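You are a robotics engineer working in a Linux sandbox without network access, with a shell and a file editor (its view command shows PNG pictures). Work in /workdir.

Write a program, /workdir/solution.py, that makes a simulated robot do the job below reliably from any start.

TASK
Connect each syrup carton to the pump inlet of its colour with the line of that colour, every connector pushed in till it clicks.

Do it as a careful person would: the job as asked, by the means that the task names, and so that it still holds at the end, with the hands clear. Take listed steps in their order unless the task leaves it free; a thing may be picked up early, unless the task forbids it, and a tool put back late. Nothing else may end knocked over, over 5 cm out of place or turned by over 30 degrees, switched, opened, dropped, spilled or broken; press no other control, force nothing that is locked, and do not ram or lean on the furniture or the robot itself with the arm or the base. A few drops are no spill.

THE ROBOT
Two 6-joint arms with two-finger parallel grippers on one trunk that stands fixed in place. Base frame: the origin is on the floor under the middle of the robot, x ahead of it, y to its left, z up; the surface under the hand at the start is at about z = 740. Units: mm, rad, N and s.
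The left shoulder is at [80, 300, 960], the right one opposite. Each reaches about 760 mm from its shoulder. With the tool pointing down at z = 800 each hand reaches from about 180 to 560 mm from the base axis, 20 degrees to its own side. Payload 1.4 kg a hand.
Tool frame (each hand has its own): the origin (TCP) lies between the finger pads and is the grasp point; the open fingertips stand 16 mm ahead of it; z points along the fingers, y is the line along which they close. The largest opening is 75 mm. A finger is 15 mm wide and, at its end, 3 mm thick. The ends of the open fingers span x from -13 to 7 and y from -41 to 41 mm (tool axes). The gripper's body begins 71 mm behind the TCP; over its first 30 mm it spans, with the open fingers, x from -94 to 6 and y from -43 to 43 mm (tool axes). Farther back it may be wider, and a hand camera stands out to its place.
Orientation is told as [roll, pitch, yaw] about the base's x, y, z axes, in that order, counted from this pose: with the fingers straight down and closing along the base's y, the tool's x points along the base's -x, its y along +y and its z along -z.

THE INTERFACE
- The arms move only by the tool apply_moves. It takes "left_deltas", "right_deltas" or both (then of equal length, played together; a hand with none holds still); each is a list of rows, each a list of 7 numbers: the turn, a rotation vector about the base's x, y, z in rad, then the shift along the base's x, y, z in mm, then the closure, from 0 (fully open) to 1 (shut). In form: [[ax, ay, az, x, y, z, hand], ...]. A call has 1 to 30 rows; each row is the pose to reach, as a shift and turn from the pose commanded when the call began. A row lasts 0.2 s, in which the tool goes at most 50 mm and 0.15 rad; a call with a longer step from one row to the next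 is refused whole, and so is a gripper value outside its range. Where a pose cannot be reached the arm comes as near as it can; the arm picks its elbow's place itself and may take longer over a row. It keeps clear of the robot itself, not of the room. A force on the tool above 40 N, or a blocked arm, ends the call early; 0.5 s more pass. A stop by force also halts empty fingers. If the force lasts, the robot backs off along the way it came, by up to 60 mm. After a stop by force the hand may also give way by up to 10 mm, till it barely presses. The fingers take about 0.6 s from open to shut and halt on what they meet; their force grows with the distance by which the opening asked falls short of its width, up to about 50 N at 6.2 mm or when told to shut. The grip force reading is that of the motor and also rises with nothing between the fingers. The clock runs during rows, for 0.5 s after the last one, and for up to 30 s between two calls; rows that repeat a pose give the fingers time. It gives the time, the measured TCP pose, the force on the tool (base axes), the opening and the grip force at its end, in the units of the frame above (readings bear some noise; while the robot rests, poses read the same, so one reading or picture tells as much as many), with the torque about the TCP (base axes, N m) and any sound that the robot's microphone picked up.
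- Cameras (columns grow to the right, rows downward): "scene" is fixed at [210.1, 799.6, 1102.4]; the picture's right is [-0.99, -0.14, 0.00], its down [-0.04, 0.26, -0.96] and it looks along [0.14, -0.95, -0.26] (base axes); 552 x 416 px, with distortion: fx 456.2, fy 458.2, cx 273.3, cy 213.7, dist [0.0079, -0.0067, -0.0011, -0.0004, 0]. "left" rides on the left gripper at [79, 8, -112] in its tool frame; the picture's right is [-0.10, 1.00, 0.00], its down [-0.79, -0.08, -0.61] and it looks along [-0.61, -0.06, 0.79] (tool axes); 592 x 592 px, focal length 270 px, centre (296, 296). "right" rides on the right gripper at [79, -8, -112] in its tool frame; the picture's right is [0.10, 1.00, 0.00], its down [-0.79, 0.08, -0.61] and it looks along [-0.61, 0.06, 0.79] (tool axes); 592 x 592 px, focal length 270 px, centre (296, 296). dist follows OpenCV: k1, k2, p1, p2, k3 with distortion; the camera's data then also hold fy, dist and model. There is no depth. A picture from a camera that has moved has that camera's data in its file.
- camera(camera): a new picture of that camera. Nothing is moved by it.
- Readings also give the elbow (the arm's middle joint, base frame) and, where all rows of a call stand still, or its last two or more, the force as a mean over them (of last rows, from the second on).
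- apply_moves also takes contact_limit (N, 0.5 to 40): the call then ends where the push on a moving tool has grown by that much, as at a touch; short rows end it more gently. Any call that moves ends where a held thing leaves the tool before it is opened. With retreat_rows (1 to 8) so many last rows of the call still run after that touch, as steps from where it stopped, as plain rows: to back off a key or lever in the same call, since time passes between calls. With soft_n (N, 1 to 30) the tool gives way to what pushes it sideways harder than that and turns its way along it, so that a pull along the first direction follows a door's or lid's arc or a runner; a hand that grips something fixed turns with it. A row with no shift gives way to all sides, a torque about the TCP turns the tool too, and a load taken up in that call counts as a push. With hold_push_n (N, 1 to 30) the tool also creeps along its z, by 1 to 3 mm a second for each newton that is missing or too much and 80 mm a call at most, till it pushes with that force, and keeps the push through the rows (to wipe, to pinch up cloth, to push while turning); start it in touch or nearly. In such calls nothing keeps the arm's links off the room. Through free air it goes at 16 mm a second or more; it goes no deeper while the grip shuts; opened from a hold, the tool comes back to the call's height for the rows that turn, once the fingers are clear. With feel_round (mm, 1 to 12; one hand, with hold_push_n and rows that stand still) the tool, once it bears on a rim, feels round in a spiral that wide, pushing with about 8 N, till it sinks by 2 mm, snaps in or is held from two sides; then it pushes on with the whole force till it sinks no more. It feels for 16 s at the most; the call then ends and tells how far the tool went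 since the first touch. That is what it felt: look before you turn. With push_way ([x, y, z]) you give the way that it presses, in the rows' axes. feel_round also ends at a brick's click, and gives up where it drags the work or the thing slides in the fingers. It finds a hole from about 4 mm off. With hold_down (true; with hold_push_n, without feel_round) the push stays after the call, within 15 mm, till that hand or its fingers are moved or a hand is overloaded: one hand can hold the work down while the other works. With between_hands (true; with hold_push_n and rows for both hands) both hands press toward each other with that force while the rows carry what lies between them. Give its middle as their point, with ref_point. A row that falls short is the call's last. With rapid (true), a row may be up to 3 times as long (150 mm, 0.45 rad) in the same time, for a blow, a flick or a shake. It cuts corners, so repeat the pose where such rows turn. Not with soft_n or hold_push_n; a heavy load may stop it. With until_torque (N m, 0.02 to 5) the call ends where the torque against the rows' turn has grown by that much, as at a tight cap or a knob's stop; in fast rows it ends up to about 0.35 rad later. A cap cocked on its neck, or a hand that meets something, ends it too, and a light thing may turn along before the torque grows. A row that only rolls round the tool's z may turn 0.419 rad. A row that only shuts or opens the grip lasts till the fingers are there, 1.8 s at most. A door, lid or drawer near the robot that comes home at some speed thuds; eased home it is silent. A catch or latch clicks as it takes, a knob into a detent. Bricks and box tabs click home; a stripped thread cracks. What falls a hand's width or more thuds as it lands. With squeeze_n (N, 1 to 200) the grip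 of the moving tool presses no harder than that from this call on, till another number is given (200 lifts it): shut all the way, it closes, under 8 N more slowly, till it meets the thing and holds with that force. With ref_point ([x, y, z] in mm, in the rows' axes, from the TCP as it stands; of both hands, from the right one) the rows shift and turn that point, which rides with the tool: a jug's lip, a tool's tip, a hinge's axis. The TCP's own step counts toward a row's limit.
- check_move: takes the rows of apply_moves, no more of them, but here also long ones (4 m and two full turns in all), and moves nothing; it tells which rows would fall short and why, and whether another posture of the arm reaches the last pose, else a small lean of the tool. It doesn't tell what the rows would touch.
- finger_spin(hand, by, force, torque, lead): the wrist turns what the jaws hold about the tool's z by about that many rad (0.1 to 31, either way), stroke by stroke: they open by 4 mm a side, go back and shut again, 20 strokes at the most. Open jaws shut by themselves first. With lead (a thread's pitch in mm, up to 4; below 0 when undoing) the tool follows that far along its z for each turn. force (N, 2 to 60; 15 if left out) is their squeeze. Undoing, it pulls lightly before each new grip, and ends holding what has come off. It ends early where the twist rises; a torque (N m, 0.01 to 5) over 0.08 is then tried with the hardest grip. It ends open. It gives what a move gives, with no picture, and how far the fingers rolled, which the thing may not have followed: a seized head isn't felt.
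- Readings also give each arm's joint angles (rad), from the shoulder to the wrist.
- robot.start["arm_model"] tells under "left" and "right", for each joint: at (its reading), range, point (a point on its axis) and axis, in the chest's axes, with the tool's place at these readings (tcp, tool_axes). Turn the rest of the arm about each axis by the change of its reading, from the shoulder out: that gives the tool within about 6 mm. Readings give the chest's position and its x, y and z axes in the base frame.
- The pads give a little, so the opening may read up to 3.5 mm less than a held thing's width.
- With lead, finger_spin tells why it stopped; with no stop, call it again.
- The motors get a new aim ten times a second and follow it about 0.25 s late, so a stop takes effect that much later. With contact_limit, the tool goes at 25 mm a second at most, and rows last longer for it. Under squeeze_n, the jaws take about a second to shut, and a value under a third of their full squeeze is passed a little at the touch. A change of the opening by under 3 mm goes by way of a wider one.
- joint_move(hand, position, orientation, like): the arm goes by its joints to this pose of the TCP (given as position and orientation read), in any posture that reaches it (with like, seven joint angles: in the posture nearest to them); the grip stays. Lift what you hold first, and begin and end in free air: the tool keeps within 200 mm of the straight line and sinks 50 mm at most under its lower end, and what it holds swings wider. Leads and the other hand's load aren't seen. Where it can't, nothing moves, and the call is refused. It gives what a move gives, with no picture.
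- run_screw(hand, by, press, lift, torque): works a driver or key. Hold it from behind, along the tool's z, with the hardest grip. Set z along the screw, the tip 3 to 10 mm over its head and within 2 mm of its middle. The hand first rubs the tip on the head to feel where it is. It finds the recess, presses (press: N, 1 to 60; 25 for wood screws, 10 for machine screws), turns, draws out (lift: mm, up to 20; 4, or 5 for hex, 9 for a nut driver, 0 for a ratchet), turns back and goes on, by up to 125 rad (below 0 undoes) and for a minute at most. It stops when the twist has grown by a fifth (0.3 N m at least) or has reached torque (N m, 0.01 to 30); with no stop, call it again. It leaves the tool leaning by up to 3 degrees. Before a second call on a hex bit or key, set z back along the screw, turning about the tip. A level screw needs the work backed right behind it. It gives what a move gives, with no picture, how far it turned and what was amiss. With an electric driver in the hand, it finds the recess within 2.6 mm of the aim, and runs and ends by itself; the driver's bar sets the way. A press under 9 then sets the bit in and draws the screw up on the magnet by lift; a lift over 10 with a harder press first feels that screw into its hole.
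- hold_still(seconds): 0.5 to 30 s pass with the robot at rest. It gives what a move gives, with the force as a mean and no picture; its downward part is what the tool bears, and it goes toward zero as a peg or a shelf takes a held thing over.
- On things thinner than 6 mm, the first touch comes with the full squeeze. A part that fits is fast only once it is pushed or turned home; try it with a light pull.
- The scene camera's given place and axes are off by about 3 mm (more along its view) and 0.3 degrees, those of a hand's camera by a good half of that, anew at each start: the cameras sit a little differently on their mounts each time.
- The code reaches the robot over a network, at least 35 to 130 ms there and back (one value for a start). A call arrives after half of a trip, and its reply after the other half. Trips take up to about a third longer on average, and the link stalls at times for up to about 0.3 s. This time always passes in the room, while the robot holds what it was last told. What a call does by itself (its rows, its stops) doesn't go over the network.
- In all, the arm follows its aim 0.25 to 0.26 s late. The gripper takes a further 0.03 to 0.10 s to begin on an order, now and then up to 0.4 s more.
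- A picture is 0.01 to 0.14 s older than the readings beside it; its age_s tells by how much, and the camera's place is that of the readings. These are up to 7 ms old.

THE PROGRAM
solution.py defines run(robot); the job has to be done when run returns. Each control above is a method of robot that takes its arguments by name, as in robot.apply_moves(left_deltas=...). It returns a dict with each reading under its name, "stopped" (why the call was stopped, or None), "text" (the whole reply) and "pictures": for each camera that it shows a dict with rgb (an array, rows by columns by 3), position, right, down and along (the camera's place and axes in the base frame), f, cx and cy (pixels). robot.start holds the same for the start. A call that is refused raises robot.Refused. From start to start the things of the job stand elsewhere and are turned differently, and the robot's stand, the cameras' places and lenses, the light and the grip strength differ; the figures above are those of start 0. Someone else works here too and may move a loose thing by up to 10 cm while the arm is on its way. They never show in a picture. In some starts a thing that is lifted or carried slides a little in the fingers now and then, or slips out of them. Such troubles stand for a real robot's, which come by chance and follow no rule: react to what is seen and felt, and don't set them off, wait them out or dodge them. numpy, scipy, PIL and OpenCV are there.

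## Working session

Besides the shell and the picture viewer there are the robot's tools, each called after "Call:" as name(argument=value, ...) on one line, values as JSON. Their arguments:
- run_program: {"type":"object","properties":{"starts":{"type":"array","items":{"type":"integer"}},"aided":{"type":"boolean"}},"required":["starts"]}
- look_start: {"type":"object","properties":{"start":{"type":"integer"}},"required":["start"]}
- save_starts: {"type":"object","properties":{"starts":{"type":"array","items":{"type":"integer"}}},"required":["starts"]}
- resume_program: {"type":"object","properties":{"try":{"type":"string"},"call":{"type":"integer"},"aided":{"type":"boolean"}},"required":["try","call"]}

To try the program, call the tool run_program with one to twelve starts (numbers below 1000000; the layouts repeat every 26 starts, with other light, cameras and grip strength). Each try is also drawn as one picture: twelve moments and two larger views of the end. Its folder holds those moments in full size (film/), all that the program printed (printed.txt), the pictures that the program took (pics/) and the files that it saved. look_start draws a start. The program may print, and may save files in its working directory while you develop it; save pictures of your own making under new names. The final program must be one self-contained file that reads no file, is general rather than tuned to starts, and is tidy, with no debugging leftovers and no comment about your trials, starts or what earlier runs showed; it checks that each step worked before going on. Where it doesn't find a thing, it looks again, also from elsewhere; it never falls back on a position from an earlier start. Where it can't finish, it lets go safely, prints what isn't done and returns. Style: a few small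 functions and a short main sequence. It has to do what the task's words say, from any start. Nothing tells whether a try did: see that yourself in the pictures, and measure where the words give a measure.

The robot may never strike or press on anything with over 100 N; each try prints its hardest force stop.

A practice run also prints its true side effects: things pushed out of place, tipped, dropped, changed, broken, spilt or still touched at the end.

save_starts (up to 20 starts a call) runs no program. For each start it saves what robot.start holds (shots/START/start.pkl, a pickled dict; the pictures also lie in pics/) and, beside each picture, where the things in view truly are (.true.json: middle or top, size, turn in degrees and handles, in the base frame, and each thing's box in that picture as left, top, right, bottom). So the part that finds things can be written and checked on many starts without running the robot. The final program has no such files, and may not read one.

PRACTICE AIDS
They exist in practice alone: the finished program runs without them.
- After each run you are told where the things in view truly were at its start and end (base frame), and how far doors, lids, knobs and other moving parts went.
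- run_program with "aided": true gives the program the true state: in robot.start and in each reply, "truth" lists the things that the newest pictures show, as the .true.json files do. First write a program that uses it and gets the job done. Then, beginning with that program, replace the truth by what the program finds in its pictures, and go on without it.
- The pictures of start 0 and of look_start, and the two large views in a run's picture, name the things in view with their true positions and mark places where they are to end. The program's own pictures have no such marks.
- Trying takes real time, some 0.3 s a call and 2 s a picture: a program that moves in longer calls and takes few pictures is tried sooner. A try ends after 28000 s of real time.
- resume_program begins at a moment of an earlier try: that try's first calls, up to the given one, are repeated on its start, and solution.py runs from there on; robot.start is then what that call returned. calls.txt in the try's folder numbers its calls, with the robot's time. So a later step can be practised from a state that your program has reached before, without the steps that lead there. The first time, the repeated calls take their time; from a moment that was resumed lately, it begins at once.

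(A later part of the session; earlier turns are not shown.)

```bash
cd /workdir && wc -l dev/p1_see.py dev/p2_arm.py dev/p3_job.py && cat dev/p2_arm.py
```

```text
  538 dev/p1_see.py
  200 dev/p2_arm.py
  591 dev/p3_job.py
 1329 total


# ---------------------------------------------------------------- the arms

TILT = np.radians(48)           # the hand leans forward: its body clears the cartons, its camera the counter
STIFFNESS = np.array([80, 80, 80, 10, 10, 10]) * 1e3    # of each joint, N mm per rad
FRICTION = np.array([9, 28, 20, 19, 19, 14]) * 1e-3     # by how much a moving joint trails its command, rad
FINGERTIP = np.array([7.0, 0.0, 16.0])
STAND = 200.0                   # the least x at which a hand's camera is clear of the robot's stand


class Setback(Exception):
    """A step did not work."""


class DeadEnd(Setback):
    """A step did not work, and will not until something has changed."""


def hand_axes(heading, tilt=TILT):
    return level(heading) @ turn([0, -tilt, 0]) @ DOWN


def read_pose(reply, side):
    axes = Rotation.from_euler('xyz', reply[side + '_orientation']).as_matrix() @ DOWN
    return Pose(reply[side + '_position'], axes)


def between(start, end, step=40.0, swing=0.12):
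    """Evenly spaced poses after start, up to end."""
    twist = end - start
    count = int(max(1, np.ceil(np.linalg.norm(twist[:3]) / step), np.ceil(np.linalg.norm(twist[3:]) / swing)))
    return [start + twist * k / count for k in range(1, count + 1)]


class Arm:
    """One arm, moved and read in the frame of the map."""

    def __init__(self, robot, side, world):
        self.robot, self.side, self.world = robot, side, world
        self.sign = 1 if side == 'left' else -1
        self.chain, self.reply = Chain(robot.start, side), robot.start
        self.aim = read_pose(robot.start, side)
        self.mount = self.aim.inverse() @ camera_pose(robot.start['pictures'][side])
        self.lag, self.way = np.array([-FRICTION, FRICTION]), np.zeros(6)
        self.closure, self.white, self.clicked = 0.0, None, False
        self.held, self.colour = None, None     # pose in the tool's axes and colour of the connector in the hand
        self.entry, self.partner = 0.0, None    # the y at which the hand came down for that connector; the other arm

    def reading(self, name):
        return np.array(self.reply[f'{self.side}_{name}'])

    @property
    def joints(self):
        return self.reading('joint angles')[JOINTS]

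    def error(self, joints):
        return self.chain.faults(joints) @ self.world.mean[self.world.slot(self.side)]

    @property
    def pose(self):
        return self.chain.forward(self.joints)[0] + self.error(self.joints)

    def joints_for(self, pose, near=None):
        joints = self.joints if near is None else near
        for _ in range(3):
            joints = self.chain.solve(pose + -self.error(joints), joints)
        return joints

    def room(self, pose):
        """How far, in rad, the joints stay from their stops at a pose; below zero if it is out of reach."""
        joints = self.chain.home
        for point in between(self.chain.tool, pose, 120, 0.4):
            joints = self.chain.solve(point, joints)
        joints = self.joints_for(pose, joints)
        tool = self.chain.forward(joints)[0]
        if np.linalg.norm(tool + self.error(joints) - pose) > 1 or (tool @ self.mount).p[0] < STAND:
            return -1.0
        return min((joints - self.chain.limits[:, 0]).min(), (self.chain.limits[:, 1] - joints).min())

    def note(self, reply, aim):
        """Keeps a move's reply; a stop sets the commanded pose of both arms to the measured one."""
        self.aim = aim
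        self.clicked |= bool(re.search(r'heard:.*(snap|click)', reply['text']))
        for arm in (self, self.partner):
            arm.reply = reply
            if reply['stopped']:
                arm.aim = read_pose(reply, arm.side)

    def send(self, commands):
        """Commands the joint angles row by row; gives False if the robot stopped early or fell short."""
        aims = []
        for joints in commands:
            aims += between(aims[-1] if aims else self.aim, self.chain.forward(joints)[0], 48, 0.145)
        for first in range(0, len(aims), 30):
            rows = [[*map(float, np.roll(aim - self.aim, 3)), self.closure] for aim in aims[first:first + 30]]
            self.note(self.robot.apply_moves(**{self.side + '_deltas': rows}), aims[first + len(rows) - 1])
            stopped, short = self.reply['stopped'], 'out of reach' in self.reply['text']
            if short and not stopped:
                self.realign()
            if self.held and self.reading('opening') < 10:
                raise Setback(f'the {self.colour} connector slipped out of the {self.side} hand')
            if stopped or short:
                return False
        return True

    def realign(self):
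        """After a move that fell short the commanded pose is unknown: commands one nearby outright."""
        here = self.aim = read_pose(self.reply, self.side)
        for shift in ([10, 0, 25], [0, self.sign * 25, 10], [-10, 0, -5]):
            try:
                reply = self.robot.joint_move(
                    hand=self.side, position=(here.p + shift).tolist(), like=self.reading('joint angles').tolist(),
                    orientation=Rotation.from_matrix(here.R @ DOWN).as_euler('xyz').tolist())
                return self.note(reply, here.shifted(shift))
            except self.robot.Refused:
                continue

    def trail(self, way):
        """By how much the joints trail their command while each moves that way, from -1 to 1."""
        return self.lag.mean(0) + way * (self.lag[1] - self.lag[0]) / 2

    def lean(self, force, point):
        """The change of command by which a point of the tool presses with that force."""
        tool, jacobian = self.chain.forward(self.joints)
        return jacobian.T @ np.r_[force, np.cross(tool.R @ point, force)] / STIFFNESS

    def press(self, poses, forces, point):
        """Commands pose after pose, with a point of the tool pressing with force after force."""
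        self.send([self.joints_for(pose) + self.trail(0) + self.lean(force, point) for pose, force in zip(poses, forces)])

    def follow(self, path, learn=True, bias=0.0):
        """Leads the joints along a path, making up for their friction, and learns that friction."""
        commands, runs, last = [], np.zeros(6), self.joints
        for joints in path:
            step, last = joints - last, joints
            self.way = np.clip(self.way + step / 0.002, -1, 1)
            runs = np.where(runs * step < 0, step, runs + step)
            commands.append(joints + self.trail(self.way) + bias)
        arrived = self.send(commands + commands[-1:])
        if arrived and learn:
            for joint in np.nonzero(np.abs(runs) > 0.012)[0]:
                self.lag[int(runs[joint] > 0), joint] += 0.6 * np.clip(last[joint] - self.joints[joint], -0.015, 0.015)
            self.lag = np.clip(self.lag, np.outer([-4.5, -1.5], FRICTION), np.outer([1.5, 4.5], FRICTION))
        return arrived

    def route(self, *poses, step=40.0):
        path, start = [self.joints], self.pose
        for pose in poses:
            for point in between(start, pose, step):
                path.append(self.joints_for(point, path[-1]))
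            start = pose
        return path[1:]

    def go(self, *poses, step=40.0, learn=True):
        return self.follow(self.route(*poses, step=step), learn)

    def settle(self, pose, onward, tolerance):
        """Comes to rest in line with a pose, by short run-ups of all joints in the onward direction; gives the miss."""
        joints = self.joints_for(pose)
        run_up = 0.02 * np.sign(self.joints_for(pose.shifted(onward), joints) - joints)
        path = self.route(pose)[:-1]
        for allowed in np.linspace(1, 2, 7) * tolerance:
            self.follow(path + [joints - run_up, joints - run_up, joints - run_up / 2, joints])
            log('   settle', dg(self.pose - pose))  #D
            path, miss = [], np.linalg.norm(np.cross(self.pose.p - pose.p, onward))
            if miss < allowed:
                break
        return miss

    def bear_down(self, *poses):
        """Goes down through the poses, leaning as hard as it takes on a hose that is in the way."""
        bias = self.lean(-UP, FINGERTIP)
        for pose in poses:
            for _ in range(4):
                self.follow(self.route(pose, step=8), False, bias)
                log('   bear', dg(self.pose - pose), self.reading('contact_force'))  #D
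                if np.linalg.norm(self.pose.p - pose.p) < 3.2:
                    break
                bias = bias + np.clip(0.8 * (self.joints_for(pose) - self.joints), -0.04, 0.04)

    def grip(self, opening):
        self.closure = float(np.clip(1 - opening / 75, 0, 1))
        for _ in range(3):
            self.note(self.robot.apply_moves(**{self.side + '_deltas': [[0, 0, 0, 0, 0, 0, self.closure]] * 2}), self.aim)
            if not self.reply['stopped']:
                break

    def look(self):
        """Takes a picture, improves the map with the ports in it, and gives it as a View."""
        picture = self.robot.camera(camera=self.side)['pictures'][self.side]
        tool, joints = self.chain.forward(self.joints)[0], self.joints
        view = View(picture, self.pose @ self.mount, self.white)
        if self.white is None:
            self.white = view.white
        view.discs = find_discs(view, self.world.face())
        view.pose = self.world.observe(self.side, self.chain.faults(joints), tool, self.mount, view.discs)
        view.tool = view.pose @ self.mount.inverse()
        seen(self, view, picture)  #D
        return view
```

```bash
cd /workdir && cat dev/p3_job.py
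```

```text
# ---------------------------------------------------------------- looking about

GAP = 36.0                      # opening with which a connector is taken and let go
CARRY = TABLE + 100             # height at which a held connector clears the plugged ones
HANG = TABLE + 390              # height at which a line hangs clear of the counter
AHEAD = np.array([1.0, 0.0, 0.0])
HAND = np.array([[x, side * y, z] for side in (-1, 1)       # corners of the fingers, the gripper's body and its camera
                 for x, y, z in ((-13, 22, 16), (-94, 43, -71), (-94, 43, -101), (105, 35, -112))])


def far_end(key):
    """The port at the other end of the line."""
    return key[0], 'pump' if key[1] == 'carton' else 'carton'


def span(world, key):
    """How far a port is to the left of its far end."""
    return world.port(key).p[1] - world.port(far_end(key)).p[1]


def front(world, y=None):
    """The x of the foremost face, near y or anywhere."""
    ports = [world.port(key) for key in PORTS[4:] if world.sightings[key]]
    return min([world.face()] + [port.p[0] - 50 * abs(np.sin(port.heading)) for port in ports
                                 if y is None or abs(port.p[1] - y) < 55])


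def drawn_back(world, pose, height):
    """The pose at a safe height and distance from the cartons and the pump."""
    reach = max(pose.points(HAND)[:, 0]) + 45 - front(world)
    return pose.shifted([-max(reach, 0), 0, max(height - pose.p[2], 0)])


def travel(arm, goal):
    """Moves the empty hand over the lines."""
    start = arm.pose
    if np.linalg.norm((goal - start)[:3]) > 15:
        stops = [drawn_back(arm.world, pose, TABLE + 130) for pose in (start, goal)]
        arm.go(*[stop for stop, end in zip(stops, (start, goal)) if np.linalg.norm(stop.p - end.p) > 5], goal)


def park(arm):
    travel(arm, Pose([300, arm.sign * 400, 1000], hand_axes(0, 0.3)))


def call_up(arms, arm):
    """Clears the way for one arm."""
    for other in arms:
        if other is not arm and not other.held:
            park(other)
    return arm


def nearest(arms, y):
    """The free arm that is nearest to y, with the way cleared for it."""
    return call_up(arms, max((arm for arm in arms if not arm.held), key=lambda arm: arm.sign * y))


def look_from(arm, x, y, z=TABLE + 150, tilt=0.5):
    """Looks from about that place, without stretching the arm far across."""
    x = max(min(x, front(arm.world) - 95), 315)
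    heading = 0.5 * np.arctan2(y - arm.sign * 300, 500)
    y = arm.sign * max(arm.sign * y, 300 - np.sqrt(485 ** 2 - (x - 80) ** 2))
    travel(arm, Pose([x, y, z], hand_axes(heading, tilt)))
    return arm.look()


def survey(arms):
    """Finds the ports, and with them how each arm's readings are off."""
    world = arms[0].world
    for arm in arms:
        call_up(arms, arm)
        for x, y, z, heading, tilt in ((330, 230, 950, 0, 0.45), (350, -20, 880, 0.3, 0.65), (380, 150, 830, -0.3, TILT)):
            arm.go(Pose([x, arm.sign * y, z], hand_axes(arm.sign * heading, tilt)))
            arm.look()
    for y in (300, -300, 100, -100, 420, -420, 200, -200, 0):
        if not all(world.sightings.values()):
            look_from(nearest(arms, y), 380, y, TABLE + 120, 0.65)
    log('ports', [(key[0][:3] + key[1][0], world.port(key).p[:2].round().tolist(), round(np.degrees(world.port(key).heading)), world.sightings[key]) for key in PORTS])  #D
    if not all(world.sightings.values()):
        raise Setback('not all the ports were found')


def loose_ends(view, colour, world):
    """The loose connectors of a colour in a picture, each with a mark for how well it was seen."""
    found = find_connectors(view, colour, world.face())
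    log('  found', colour, [(c.p[:2].round().tolist(), round(np.degrees(c.heading)), round(float(q), 2)) for c, q in found])  #D
    return [(pose, quality - max(0, np.linalg.norm(pose.p - view.pose.p) - 270) / 300) for pose, quality in found
            if pose.p[0] < front(world, pose.p[1]) - 7 and abs(pose.p[1] - world.middle()) < 440]


def find_ends(arms, colour):
    """Finds the loose connectors of a line; gives them from right to left."""
    world = arms[0].world
    wanted, y = 2 - sum(key[0] == colour for key in world.plugged), world.lines.get(colour, world.middle())
    seen, spot, closer = [], (world.face() - 130, y), 0
    shifts = [-90, 90, -220, 220, -380, 380, -540, 540]
    while spot:
        seen += loose_ends(look_from(nearest(arms, spot[1]), *spot), colour, world)
        ends = []
        for pose, mark in sorted(seen, key=lambda item: -item[1]):
            if len(ends) < wanted and all(np.linalg.norm(pose.p - other.p) > 16 for other, _ in ends):
                ends.append((pose, mark))
        if ends and min(mark for _, mark in ends) < 0.7 and closer < 2:
            doubtful = min(ends, key=lambda item: item[1])[0]
            spot, closer = (doubtful.p[0] - 25, doubtful.p[1] + (25, -45)[closer]), closer + 1
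        elif len(ends) < wanted and shifts and (not ends or len(shifts) > 4):
            spot = (345, np.clip(y + shifts.pop(0), -480, 480))
        else:
            spot = None
    if not ends:
        raise DeadEnd(f'no loose {colour} connector was found')
    world.lines[colour] = np.mean([pose.p[1] for pose, _ in ends])
    left = level(np.clip(np.mean([pose.heading for pose, _ in ends]), -0.8, 0.8))[:, 1]
    return sorted((pose for pose, _ in ends), key=lambda pose: pose.points([-90, 0, 0]) @ left)


def inspect(arms):
    """Looks at all the ports; one that shows its open mouth is not plugged."""
    world = arms[0].world
    for group in np.split(np.argsort([world.port(key).p[1] for key in PORTS]), [2, 6]):
        y = np.mean([world.port(PORTS[k]).p[1] for k in group])
        arm = nearest(arms, y)
        arm.closure = 0.0
        view = look_from(arm, world.face() - 130, y, TABLE + 170)
        for key in (PORTS[k] for k in group):
            if find_hole(view, world.port(key), key[0]):
                log('OPEN', key)  #D
                world.plugged.discard(key)


# ---------------------------------------------------------------- handling the cartons and the lines

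def square(arms, key):
    """Slides a carton that stands forward or askew back against the rail, which takes the push of plugging."""
    world, hand = arms[0].world, Pose([-21, 0, 15], hand_axes(0, 0.95))
    for _ in range(2):
        port = world.port(key)
        if port.p[0] > world.face() - 4 and abs(port.heading) < 0.04:
            return
        arm = nearest(arms, port.p[1])
        arm.closure = 0.25
        home = Pose([world.face(), port.p[1] + 70 * np.sin(port.heading), PORT_Z], NEUTRAL)
        travel(arm, (port @ hand).shifted(-30 * AHEAD))
        arm.go((port @ hand).shifted(-3 * AHEAD), step=10, learn=False)
        path = between(port @ hand, (home @ hand).shifted(3 * AHEAD), 4)
        forces = [8] + [15] * len(path) + [17, 19, 19, 19, 19, 6, 6]
        arm.press([port @ hand] + path + path[-1:] * 7, np.outer(forces, AHEAD), np.array([-10, 0, 16]))
        log('  squared', dg(arm.pose - home @ hand), state(arm))  #D
        world.place(key, home)
        arm.go(arm.pose.shifted(-30 * AHEAD), step=15, learn=False)
        look_from(arm, world.face() - 110, home.p[1], TABLE + 130, 0.6)
        log('square', key, port.p[:2] - [world.face(), 0], round(np.degrees(port.heading), 1), '->', world.port(key).p[:2] - [world.face(), 0], round(np.degrees(world.port(key).heading), 1), [(t['centre'], t['yaw'] + 90) for t in arm.robot.truth or [] if 'carton' in t['name'] and abs(t['centre'][1] - home.p[1]) < 40])  #D


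def grasp_pose(connector, up, tilt):
    """The hand's pose that has the fingertips beside a connector on the counter; closing turns it a little straighter."""
    heading = connector.heading if tilt > 0 else wrap(2 * connector.heading) / 2
    ahead, below = 21.5 * np.sin(tilt), 16 * np.cos(tilt) + max(7 * np.sin(tilt), -13 * np.sin(tilt)) + 1.2
    heading -= np.sign(heading) * np.clip(abs(heading) - 0.25, 0, 0.2)
    place = connector.p - level(heading)[:, 0] * ahead
    return Pose([*place[:2], TABLE + below + up], hand_axes(heading, tilt))


def can_stand(arm, pose):
    """Whether the hand can come down to a pose, clear of the cartons, the pump and what stands beside the counter."""
    world = arm.world
    return (all(x < front(world, y) - 6 and (z > TABLE + 45 or abs(y - world.middle()) < 385) for x, y, z in pose.points(HAND))
            and all(arm.room(pose.shifted(UP * up)) > 0.06 for up in (0, 60)))


def carry(arm, *poses):
    """Moves a held connector stage by stage; goes back a stage and gives up if its line is caught."""
    for pose in poses:
        for stage in between(arm.pose, pose, 110, 1.0):
            before = arm.pose
            if np.linalg.norm((stage - before)[:3]) > 10:
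                arm.go(stage, step=25)
                log('   carry', (arm.pose.p - stage.p), stage.p)  #D
            if np.linalg.norm(arm.pose.p - stage.p) > 20:
                arm.go(before, step=25)
                raise Setback(f'the {arm.colour} line is caught')


def detour(world, connector):
    """How far to the side the hand must come down, so as to slide in under a plugged hose and not straddle it."""
    gaps = [world.port(key).p[1] - connector.p[1] for key in world.plugged]
    gap = min(gaps, key=abs, default=np.inf)
    if abs(gap) > 50:
        return np.zeros(3)
    return np.array([0, gap + 56 * np.sign(-90 * np.sin(connector.heading) * (abs(gap) < 22) - gap), 0])


def pick(arm, connector, colour, tilt):
    """Takes a connector up from the counter."""
    arm.closure, aside = 1 - GAP / 75, detour(arm.world, connector)
    travel(arm, grasp_pose(connector, 60, tilt).shifted(aside))
    closer, quality = fit_connector([arm.look()], colour, connector, np.array([6, 6, 1.0, 0.1, 0.04, 0.15]))
    log('  prefit', closer.p - connector.p, round(np.degrees(closer.heading - connector.heading)), round(quality, 2))  #D
    if quality < 0.25:
        raise Setback(f'the {colour} connector is not where it was seen')
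    if quality > 0.6:
        connector = closer
    low, down = (grasp_pose(connector, up, tilt) for up in (25, -1))
    if aside.any():
        log('  slid in', aside)  #D
        arm.go(low.shifted(aside), step=12)
        arm.bear_down(low, down)
    else:
        arm.settle(low, -UP, 2.2)
        arm.bear_down(down)
    arm.grip(0)
    tool = arm.pose
    log('  shut', dg(tool - grasp_pose(connector, 0, tilt)), state(arm))  #D
    if not 13.5 < arm.reading('opening') < 19 or tool.p[2] > down.p[2] + 7:
        arm.grip(GAP)
        arm.go(low, low.shifted(aside), low.shifted(aside + UP * 40), step=20)
        raise Setback(f'the {colour} connector was not gripped')
    skew = np.arctan2(-tool.R[0, 1], tool.R[1, 1]) - connector.heading
    axes = level(connector.heading + wrap(2 * skew) / 2)
    place = tool.p + axes[:, 0] * ((connector.p - tool.p) @ axes[:, 0])
    arm.held, arm.colour = tool.inverse() @ Pose([*place[:2], TABLE + FLAT], axes), colour
    arm.entry = place[1] + aside[1]
    arm.go(low, low.shifted(aside), drawn_back(arm.world, low.shifted(aside), CARRY), step=15)


def let_go(arm):
    arm.held = None
    arm.grip(GAP)
    tool = arm.pose
    arm.go(tool.shifted(UP * 20 - 18 * tool.R[:, 2]), drawn_back(arm.world, tool, CARRY + 20), step=20)


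def put_down(arm, y):
    """Lays the held connector on the counter at y, pointing as nearly at the ports as the arm allows."""
    heading = (arm.pose @ arm.held).heading
    tools = [Pose([front(arm.world) - back, y, TABLE + FLAT], level(share * heading)) @ arm.held.inverse()
             for share in (0, 0.3, 0.6, 1) for back in (80, 110, 150)]
    tool = next((tool for tool in tools if can_stand(arm, tool)), tools[0])
    arm.go(drawn_back(arm.world, arm.pose, CARRY), tool.shifted(UP * 70), tool.shifted(UP * 20), step=30)
    arm.follow(arm.route(tool, step=8), False, arm.lean(-UP, FINGERTIP))
    arm.world.lines[arm.colour] = y
    let_go(arm)


def grasps(arms, connector, y):
    """The free arms and tilts of the hand with which a connector can be taken, best first for going on to y."""
    free = sorted((arm for arm in arms if not arm.held), key=lambda arm: -arm.sign * (y + connector.p[1]))
    choices = [(arm, tilt) for tilt in (TILT, 0.5, 0.25, 0.0, -0.3) for arm in free
               if can_stand(arm, grasp_pose(connector, 0, tilt))]
    if not choices:
        raise DeadEnd('a connector is out of reach')
    return choices


def end_for(world, key, ends):
    """Which of a line's loose connectors goes to a port, so that the line does not cross itself."""
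    return ends[-1 if span(world, key) > 0 else 0]


def fetch(arms, key, ends=None, by=None):
    """Picks up the connector for a port, by an arm that reaches both; lays it better first if none does."""
    world = arms[0].world
    for _ in range(4):
        connector = end_for(world, key, ends or find_ends(arms, key[0]))
        square(arms, key)
        port, ends = world.port(key), None
        choices = grasps(arms, connector, port.p[1])
        fit = [(arm, tilt) for arm, tilt in choices
               if tilt == TILT and by in (None, arm) and arm.room(Pose(port.points([-20, 0, 9]), hand_axes(0))) > 0.15]
        arm, tilt = (fit or choices)[0]
        log('fetch', key, arm.side, round(tilt, 2), bool(fit), connector.p - [world.face(), world.middle(), 0], round(np.degrees(connector.heading)))  #D
        pick(call_up(arms, arm), connector, key[0], tilt)
        if fit:
            return arm
        put_down(arm, connector.p[1] + np.clip(port.p[1] - connector.p[1], -60, 60) * (tilt == TILT))
    raise Setback(f'the {key[0]} connector could not be laid within reach')


def hang(arm, y):
    """Lifts the held line clear of the counter and takes it to y."""
    start = arm.pose.p[1]
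    stops = ((start, TABLE + 210), (arm.sign * max(arm.sign * start, 50), HANG), (y, HANG))
    arm.go(*[Pose([410, y, z], hand_axes(0)) for y, z in stops], step=25)


def land(arm, free, held):
    """Lowers a hanging line so that its free end comes to lie at one y; the hand ends at the other."""
    x, y = front(arm.world), free + 45 * np.sign(held - free)
    arm.go(Pose([x - 20, y, HANG], hand_axes(0)), step=20)
    stops = ((x - 20, y, HANG - 60), (x - 50, (y + held) / 2, TABLE + 220), (x - 105, held, TABLE + 120))
    arm.go(*[Pose(stop, hand_axes(0)) for stop in stops], step=25)
    arm.world.lines[arm.colour] = free


# ---------------------------------------------------------------- plugging in

# Where the tip is aimed in turn, in mm toward the arm's own side and up: on touching, it slides the other way.
SPOTS = [(0.0, 0.7), (0.0, -1.0), (1.5, 2.2), (-2.0, 1.0), (0.0, -3.0), (0.0, 5.0)]
# The ever harder pushes: force in N, and how far the connector is waggled, in rad.
PUSHES = [(19, 0.0), (27, 0.0), (30, 0.035), (33, 0.05)]


def tip_in(arm, port):
    """The place of the held connector's tip in a port's axes."""
    return (port.inverse() @ arm.pose @ arm.held).points([TIP, 0, 0])


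def presenting(arm, port, tip, skew=0.0):
    """The hand's pose that has the connector in line with a port, its tip at that place in the port's axes."""
    tilt = np.arctan2(arm.held.R[2, 0], -arm.held.R[2, 2])
    excess = tilt - np.clip(tilt, TILT - 0.03, TILT + 0.04)
    return port @ Pose(tip, turn([0, excess, skew])) @ Pose([-TIP, 0, 0], NEUTRAL) @ arm.held.inverse()


def look_at_held(arm):
    """Takes a picture and notes how the connector now sits in the fingers."""
    view = arm.look()
    connector, clarity = fit_held(view, view.tool @ arm.held)
    log('  held', dg(connector - view.tool @ arm.held), round(clarity, 2), [d['key'][0][:3] + d['key'][1][0] for d in view.discs])  #D
    if clarity > 0.5:
        arm.held = view.tool.inverse() @ connector


def sight_port(arm, key):
    """Carries the connector before its port and looks at the mouth through the fingers; gives the port's pose."""
    world = arm.world
    long, second = abs(span(world, key)) > 200, far_end(key) in world.plugged
    side = np.sign(span(world, key)) * (1 if long and not second else -1)
    way = CARRY + 50 * (long and second and abs(arm.entry - world.port(key).p[1]) > 150)
    for aside, height in ((45, CARRY), (60, CARRY), (20, CARRY + 40)):
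        over = presenting(arm, world.port(key), [-40, side * aside, 0])
        if abs(over.p[1] - arm.pose.p[1]) > 70:
            carry(arm, drawn_back(world, arm.pose, way), drawn_back(world, over, way))
        carry(arm, drawn_back(world, over, height))
        look_at_held(arm)
        port = world.port(key)
        peek = presenting(arm, port, [-28, -2.5 * arm.sign, -14])
        arm.go(drawn_back(world, peek, CARRY), peek.shifted(-8 * port.R[:, 0]), step=20)
        if arm.settle(peek, port.R[:, 0], 3) > 8:
            raise Setback(f'the {arm.colour} line holds the hand back')
        view = arm.look()
        port = find_hole(view, world.port(key), key[0])
        log('  hole', port and port.p - world.port(key).p, world.port(key).p, round(np.degrees(world.port(key).heading), 1))  #D
        if port:
            return arm.pose @ view.tool.inverse() @ port
    raise Setback(f'the {key[0]} port of the {key[1]} was not seen')


def touch_port(arm, port, spot):
    """Sets the tip lightly against the port."""
    aim = [(arm.sign * 300 - port.p[1]) / 300 + arm.sign * (spot[0] + 0.4), spot[1]]
    if arm.settle(presenting(arm, port, [-7, *aim]), port.R[:, 0], 1.0) > 7:
        raise Setback(f'the {arm.colour} line holds the hand back')
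    for depth in (3, 7, 11, 15):
        arm.follow(arm.route(presenting(arm, port, [depth, *aim]), step=2.5), learn=False)
        log('  at face', tip_in(arm, port))  #D
        if tip_in(arm, port)[0] < depth - 2:
            return
    arm.go(presenting(arm, port, [-15, *aim]), step=8, learn=False)
    raise Setback(f'the {arm.colour} connector does not reach its port')


def push(arm, port, forces, lead, waggle=0.0):
    """Pushes the tip along a port with one force after the other; gives how far it went."""
    start = tip_in(arm, port)
    poses = [presenting(arm, port, start + lead * AHEAD, waggle * (force > 20) * (-1) ** (k // 2)) for k, force in enumerate(forces)]
    forces = [port.R @ [force, 0, 0.005 * force * max(force - 18, 0)] for force in forces]
    arm.press(poses, forces, arm.held.points([TIP, 0, 0]))
    log('  push', round(max(np.array(forces)[:, 0])), tip_in(arm, port), dg(arm.pose - presenting(arm, port, [0, 0, 0]))[3:], arm.reading('contact_force'))  #D
    return tip_in(arm, port)[0] - start[0]


def push_home(arm, port, inside=False):
    """Pushes ever harder till the connector clicks; gives up early if the tip has not sunk in."""
    arm.clicked, sunk = False, 0.0
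    for force, waggle in PUSHES:
        sunk += push(arm, port, [force - 10, force - 5] + [force] * (7 if waggle else 4) + [8, 7], 2.5, waggle)
        if arm.clicked or (force > 20 and sunk < 5.5 and not inside):
            break
    push(arm, port, (0, 0), -2)
    return arm.clicked


def withdraw(arm, port):
    """Draws the tip back too lightly to drag a carton along; tells whether it came free."""
    for _ in range(4):
        push(arm, port, (-3, -5, -5, -5), -4)
        if tip_in(arm, port)[0] < -6:
            arm.go(presenting(arm, port, [min(tip_in(arm, port)[0] - 8, -15), 0, 0]), step=8, learn=False)
            return True
    return False


def reseat(arm, port, depth):
    """Takes a fresh hold of a connector that sticks so deep in its port, and pushes it home."""
    arm.held, arm.clicked = None, False
    arm.grip(GAP - 6)
    connector = port @ Pose([depth - 1 - TIP, 0, 0], NEUTRAL)
    pose = grasp_pose(connector, PORT_Z - TABLE - FLAT - 1, TILT)
    arm.settle(pose, port.R[:, 0], 1.5)
    arm.grip(0)
    log('RESEAT', depth, dg(arm.pose - pose), state(arm))  #D
    if arm.reading('opening') > 13.5:
        arm.held = arm.pose.inverse() @ connector
        push_home(arm, port, inside=True)


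def leave(arm, key):
    """Lets go of a connector in its port and notes whether it has clicked."""
    world = arm.world
    world.plugged.add(key)
    world.jammed = world.jammed - {key} if arm.clicked else world.jammed | {key}
    let_go(arm)
    log('PLUGGED', key, arm.clicked, arm.reply['t'], tru(arm.robot, key[0] + ' connector'))  #D


def plug(arm, key):
    """Pushes the held connector into its port till it clicks, and lets go."""
    world = arm.world
    for spot in SPOTS:
        port = sight_port(arm, key)
        touch_port(arm, port, spot)
        if not push_home(arm, port):
            log('MISS', key, tru(arm.robot, key[0] + ' connector'))  #D
            if withdraw(arm, port):
                continue
        depth = tip_in(arm, port)[0]
        world.place(key, port.shifted(port.R[:, 0] * (depth - (13 if arm.clicked else 7))))
        world.lines[key[0]] = port.p[1] - 90 * np.sign(span(world, key))
        for _ in range(2):
            if not arm.clicked:
                reseat(arm, port, depth)
        return leave(arm, key)
    raise Setback(f'the {key[0]} connector did not go into the {key[1]}')


# ---------------------------------------------------------------- the job

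def attempt(arms, step, tries=4):
    """Runs a step; after a setback lays down what it has picked up and begins afresh."""
    free = [arm for arm in arms if not arm.held]
    for _ in range(tries):
        try:
            return step()
        except Setback as setback:
            print(setback)
            log('SETBACK', setback)  #D
            for arm in free:
                if arm.held:
                    release(arm)
            if isinstance(setback, DeadEnd):
                return


def release(arm):
    """Lays down the connector, if the hand still has it."""
    try:
        if arm.reading('opening') >= 10:
            tethered = any(colour == arm.colour for colour, _ in arm.world.plugged)
            put_down(arm, arm.entry if tethered else arm.pose.p[1])
    except Setback as setback:
        print(setback)
    if arm.held:
        let_go(arm)


def connect(arms, key):
    if key not in arms[0].world.plugged:
        attempt(arms, lambda: plug(fetch(arms, key), key))


def connect_outer(arms, key):
    """Plugs an outer carton; its line is first drawn outward from among the others if it lies far in."""
    world = arms[0].world
    y, out = world.port(key).p[1], np.sign(span(world, key))
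    ends = find_ends(arms, key[0])
    log('outer', key, [(end.p[:2] - [world.face(), world.middle()], round(np.degrees(end.heading))) for end in ends])  #D
    arm = fetch(arms, key, ends)
    if min(out * (end.p[1] - y) for end in ends) < -90:
        carry(arm, Pose([front(world) - 75, y + out * 85, CARRY], hand_axes(0)))
        log('dragged', tru(arm.robot, key[0] + ' connector'))  #D
    plug(arm, key)


def lay_aside(arms, key):
    """Lays an outer line's free end close by its carton, where the inner line will not cover it."""
    world = arms[0].world
    y, out = world.port(key).p[1], np.sign(span(world, key))
    connector = end_for(world, far_end(key), find_ends(arms, key[0]))
    log('aside', key, connector.p[:2] - [world.face(), world.middle()], round(np.degrees(connector.heading)))  #D
    if out * (y - connector.p[1]) > 108 or connector.p[0] < world.face() - 95:
        arm, tilt = grasps(arms, connector, y)[0]
        pick(call_up(arms, arm), connector, key[0], tilt)
        put_down(arm, y - out * 72)


def connect_inner(arms, key):
    """Plugs in both ends of the line of a carton next to the pump."""
    world = arms[0].world
    outer = max(PORTS[4:], key=lambda other: world.port(other).p[1] * span(world, key))
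    if outer in world.plugged and not world.plugged & {key, far_end(outer)}:
        attempt(arms, lambda: lay_aside(arms, outer))
    connect(arms, key)
    connect(arms, far_end(key))


def swap_order(arms, keys):
    """Which of two lines is lifted: one that needs both arms to get at, else the one that lies on top."""
    world, ranks = arms[0].world, {}
    view = look_from(nearest(arms, world.middle()), world.face() - 170, world.middle(), TABLE + 230, 0.35)
    for key, other in (keys, keys[::-1]):
        connector = end_for(world, key, find_ends(arms, key[0]))
        easy = can_stand(arms[int(span(world, key) < 0)], grasp_pose(connector, 0, TILT))
        cuts = [pieces(view, key[0], other[0], connector.points([-back, 0, 0]), reach) for back, reach in ((45, 55), (110, 130))]
        ranks[key] = easy, sum(max(count, 1) for count in cuts)
        log('rank', key, easy, cuts)  #D
    return sorted(keys, key=ranks.get)


def swap(arms, keys):
    """Two lines lie before each other's cartons: one hangs in a hand while the other is plugged in."""
    world = arms[0].world
    if world.plugged & set(keys):
        return
    lifted, dragged = swap_order(arms, keys)
    out = np.sign(span(world, lifted))
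    arm = fetch(arms, lifted, by=arms[int(out < 0)])
    hang(arm, world.middle() + out * 275)
    log('hang', state(arm))  #D
    connect_inner(arms, dragged)
    land(call_up(arms, arm), world.middle(), world.middle() + out * 90)
    log('landed', tru(arm.robot, lifted[0] + ' connector'))  #D
    put_down(arm, world.middle() + out * 90)


def connect_all(arms):
    """The outer cartons first, then the inner lines, and last the outer lines over them to the pump."""
    world = arms[0].world
    cartons = sorted(PORTS[4:], key=lambda key: world.port(key).p[1])
    outer, inner = cartons[::-3], cartons[1:3] if world.middle() < 0 else cartons[2:0:-1]
    world.lines = {key[0]: world.middle() + y for key, y in zip(cartons, (-240, 80, -70, 230))}
    for key in cartons[::-1]:
        square(arms, key)
    for key in outer[::-1]:
        attempt(arms, lambda: connect_outer(arms, key))
    save('s1', arms)  #D
    attempt(arms, lambda: swap(arms, inner))
    for key in inner:
        connect_inner(arms, key)
    save('s2', arms)  #D
    for key in outer:
        connect(arms, far_end(key))


def mend(arms, key):
    """Goes back to a connector that sticks in its port without having clicked."""
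    port = arms[0].world.port(key)
    arm = nearest(arms, port.p[1])
    arm.closure, arm.colour = 1 - GAP / 75, key[0]
    travel(arm, grasp_pose(port @ Pose([-35, 0, 0], NEUTRAL), 80, TILT))
    reseat(arm, port, 7)
    leave(arm, key)


def run(robot):
    robot = Rec(robot)  #D
    world = Map()
    arms = [Arm(robot, side, world) for side in ('left', 'right')]
    arms[0].partner, arms[1].partner = arms[::-1]
    try:
        survey(arms)
        connect_all(arms)
        for _ in range(2):
            inspect(arms)
            if len(world.plugged - world.jammed) == len(PORTS):
                break
            for key in PORTS[::-1]:
                if key in world.plugged & world.jammed:
                    attempt(arms, lambda: mend(arms, key))
                connect(arms, key)
    except (Setback, robot.Refused) as setback:
        print(setback)
    for arm in arms:
        if arm.held:
            release(arm)
        park(arm)
    missing = [f'{colour} line to the {owner}' for colour, owner in PORTS if (colour, owner) not in world.plugged - world.jammed]
    print('Not done: ' + ', '.join(missing) if missing else 'All eight connectors clicked in.')
```

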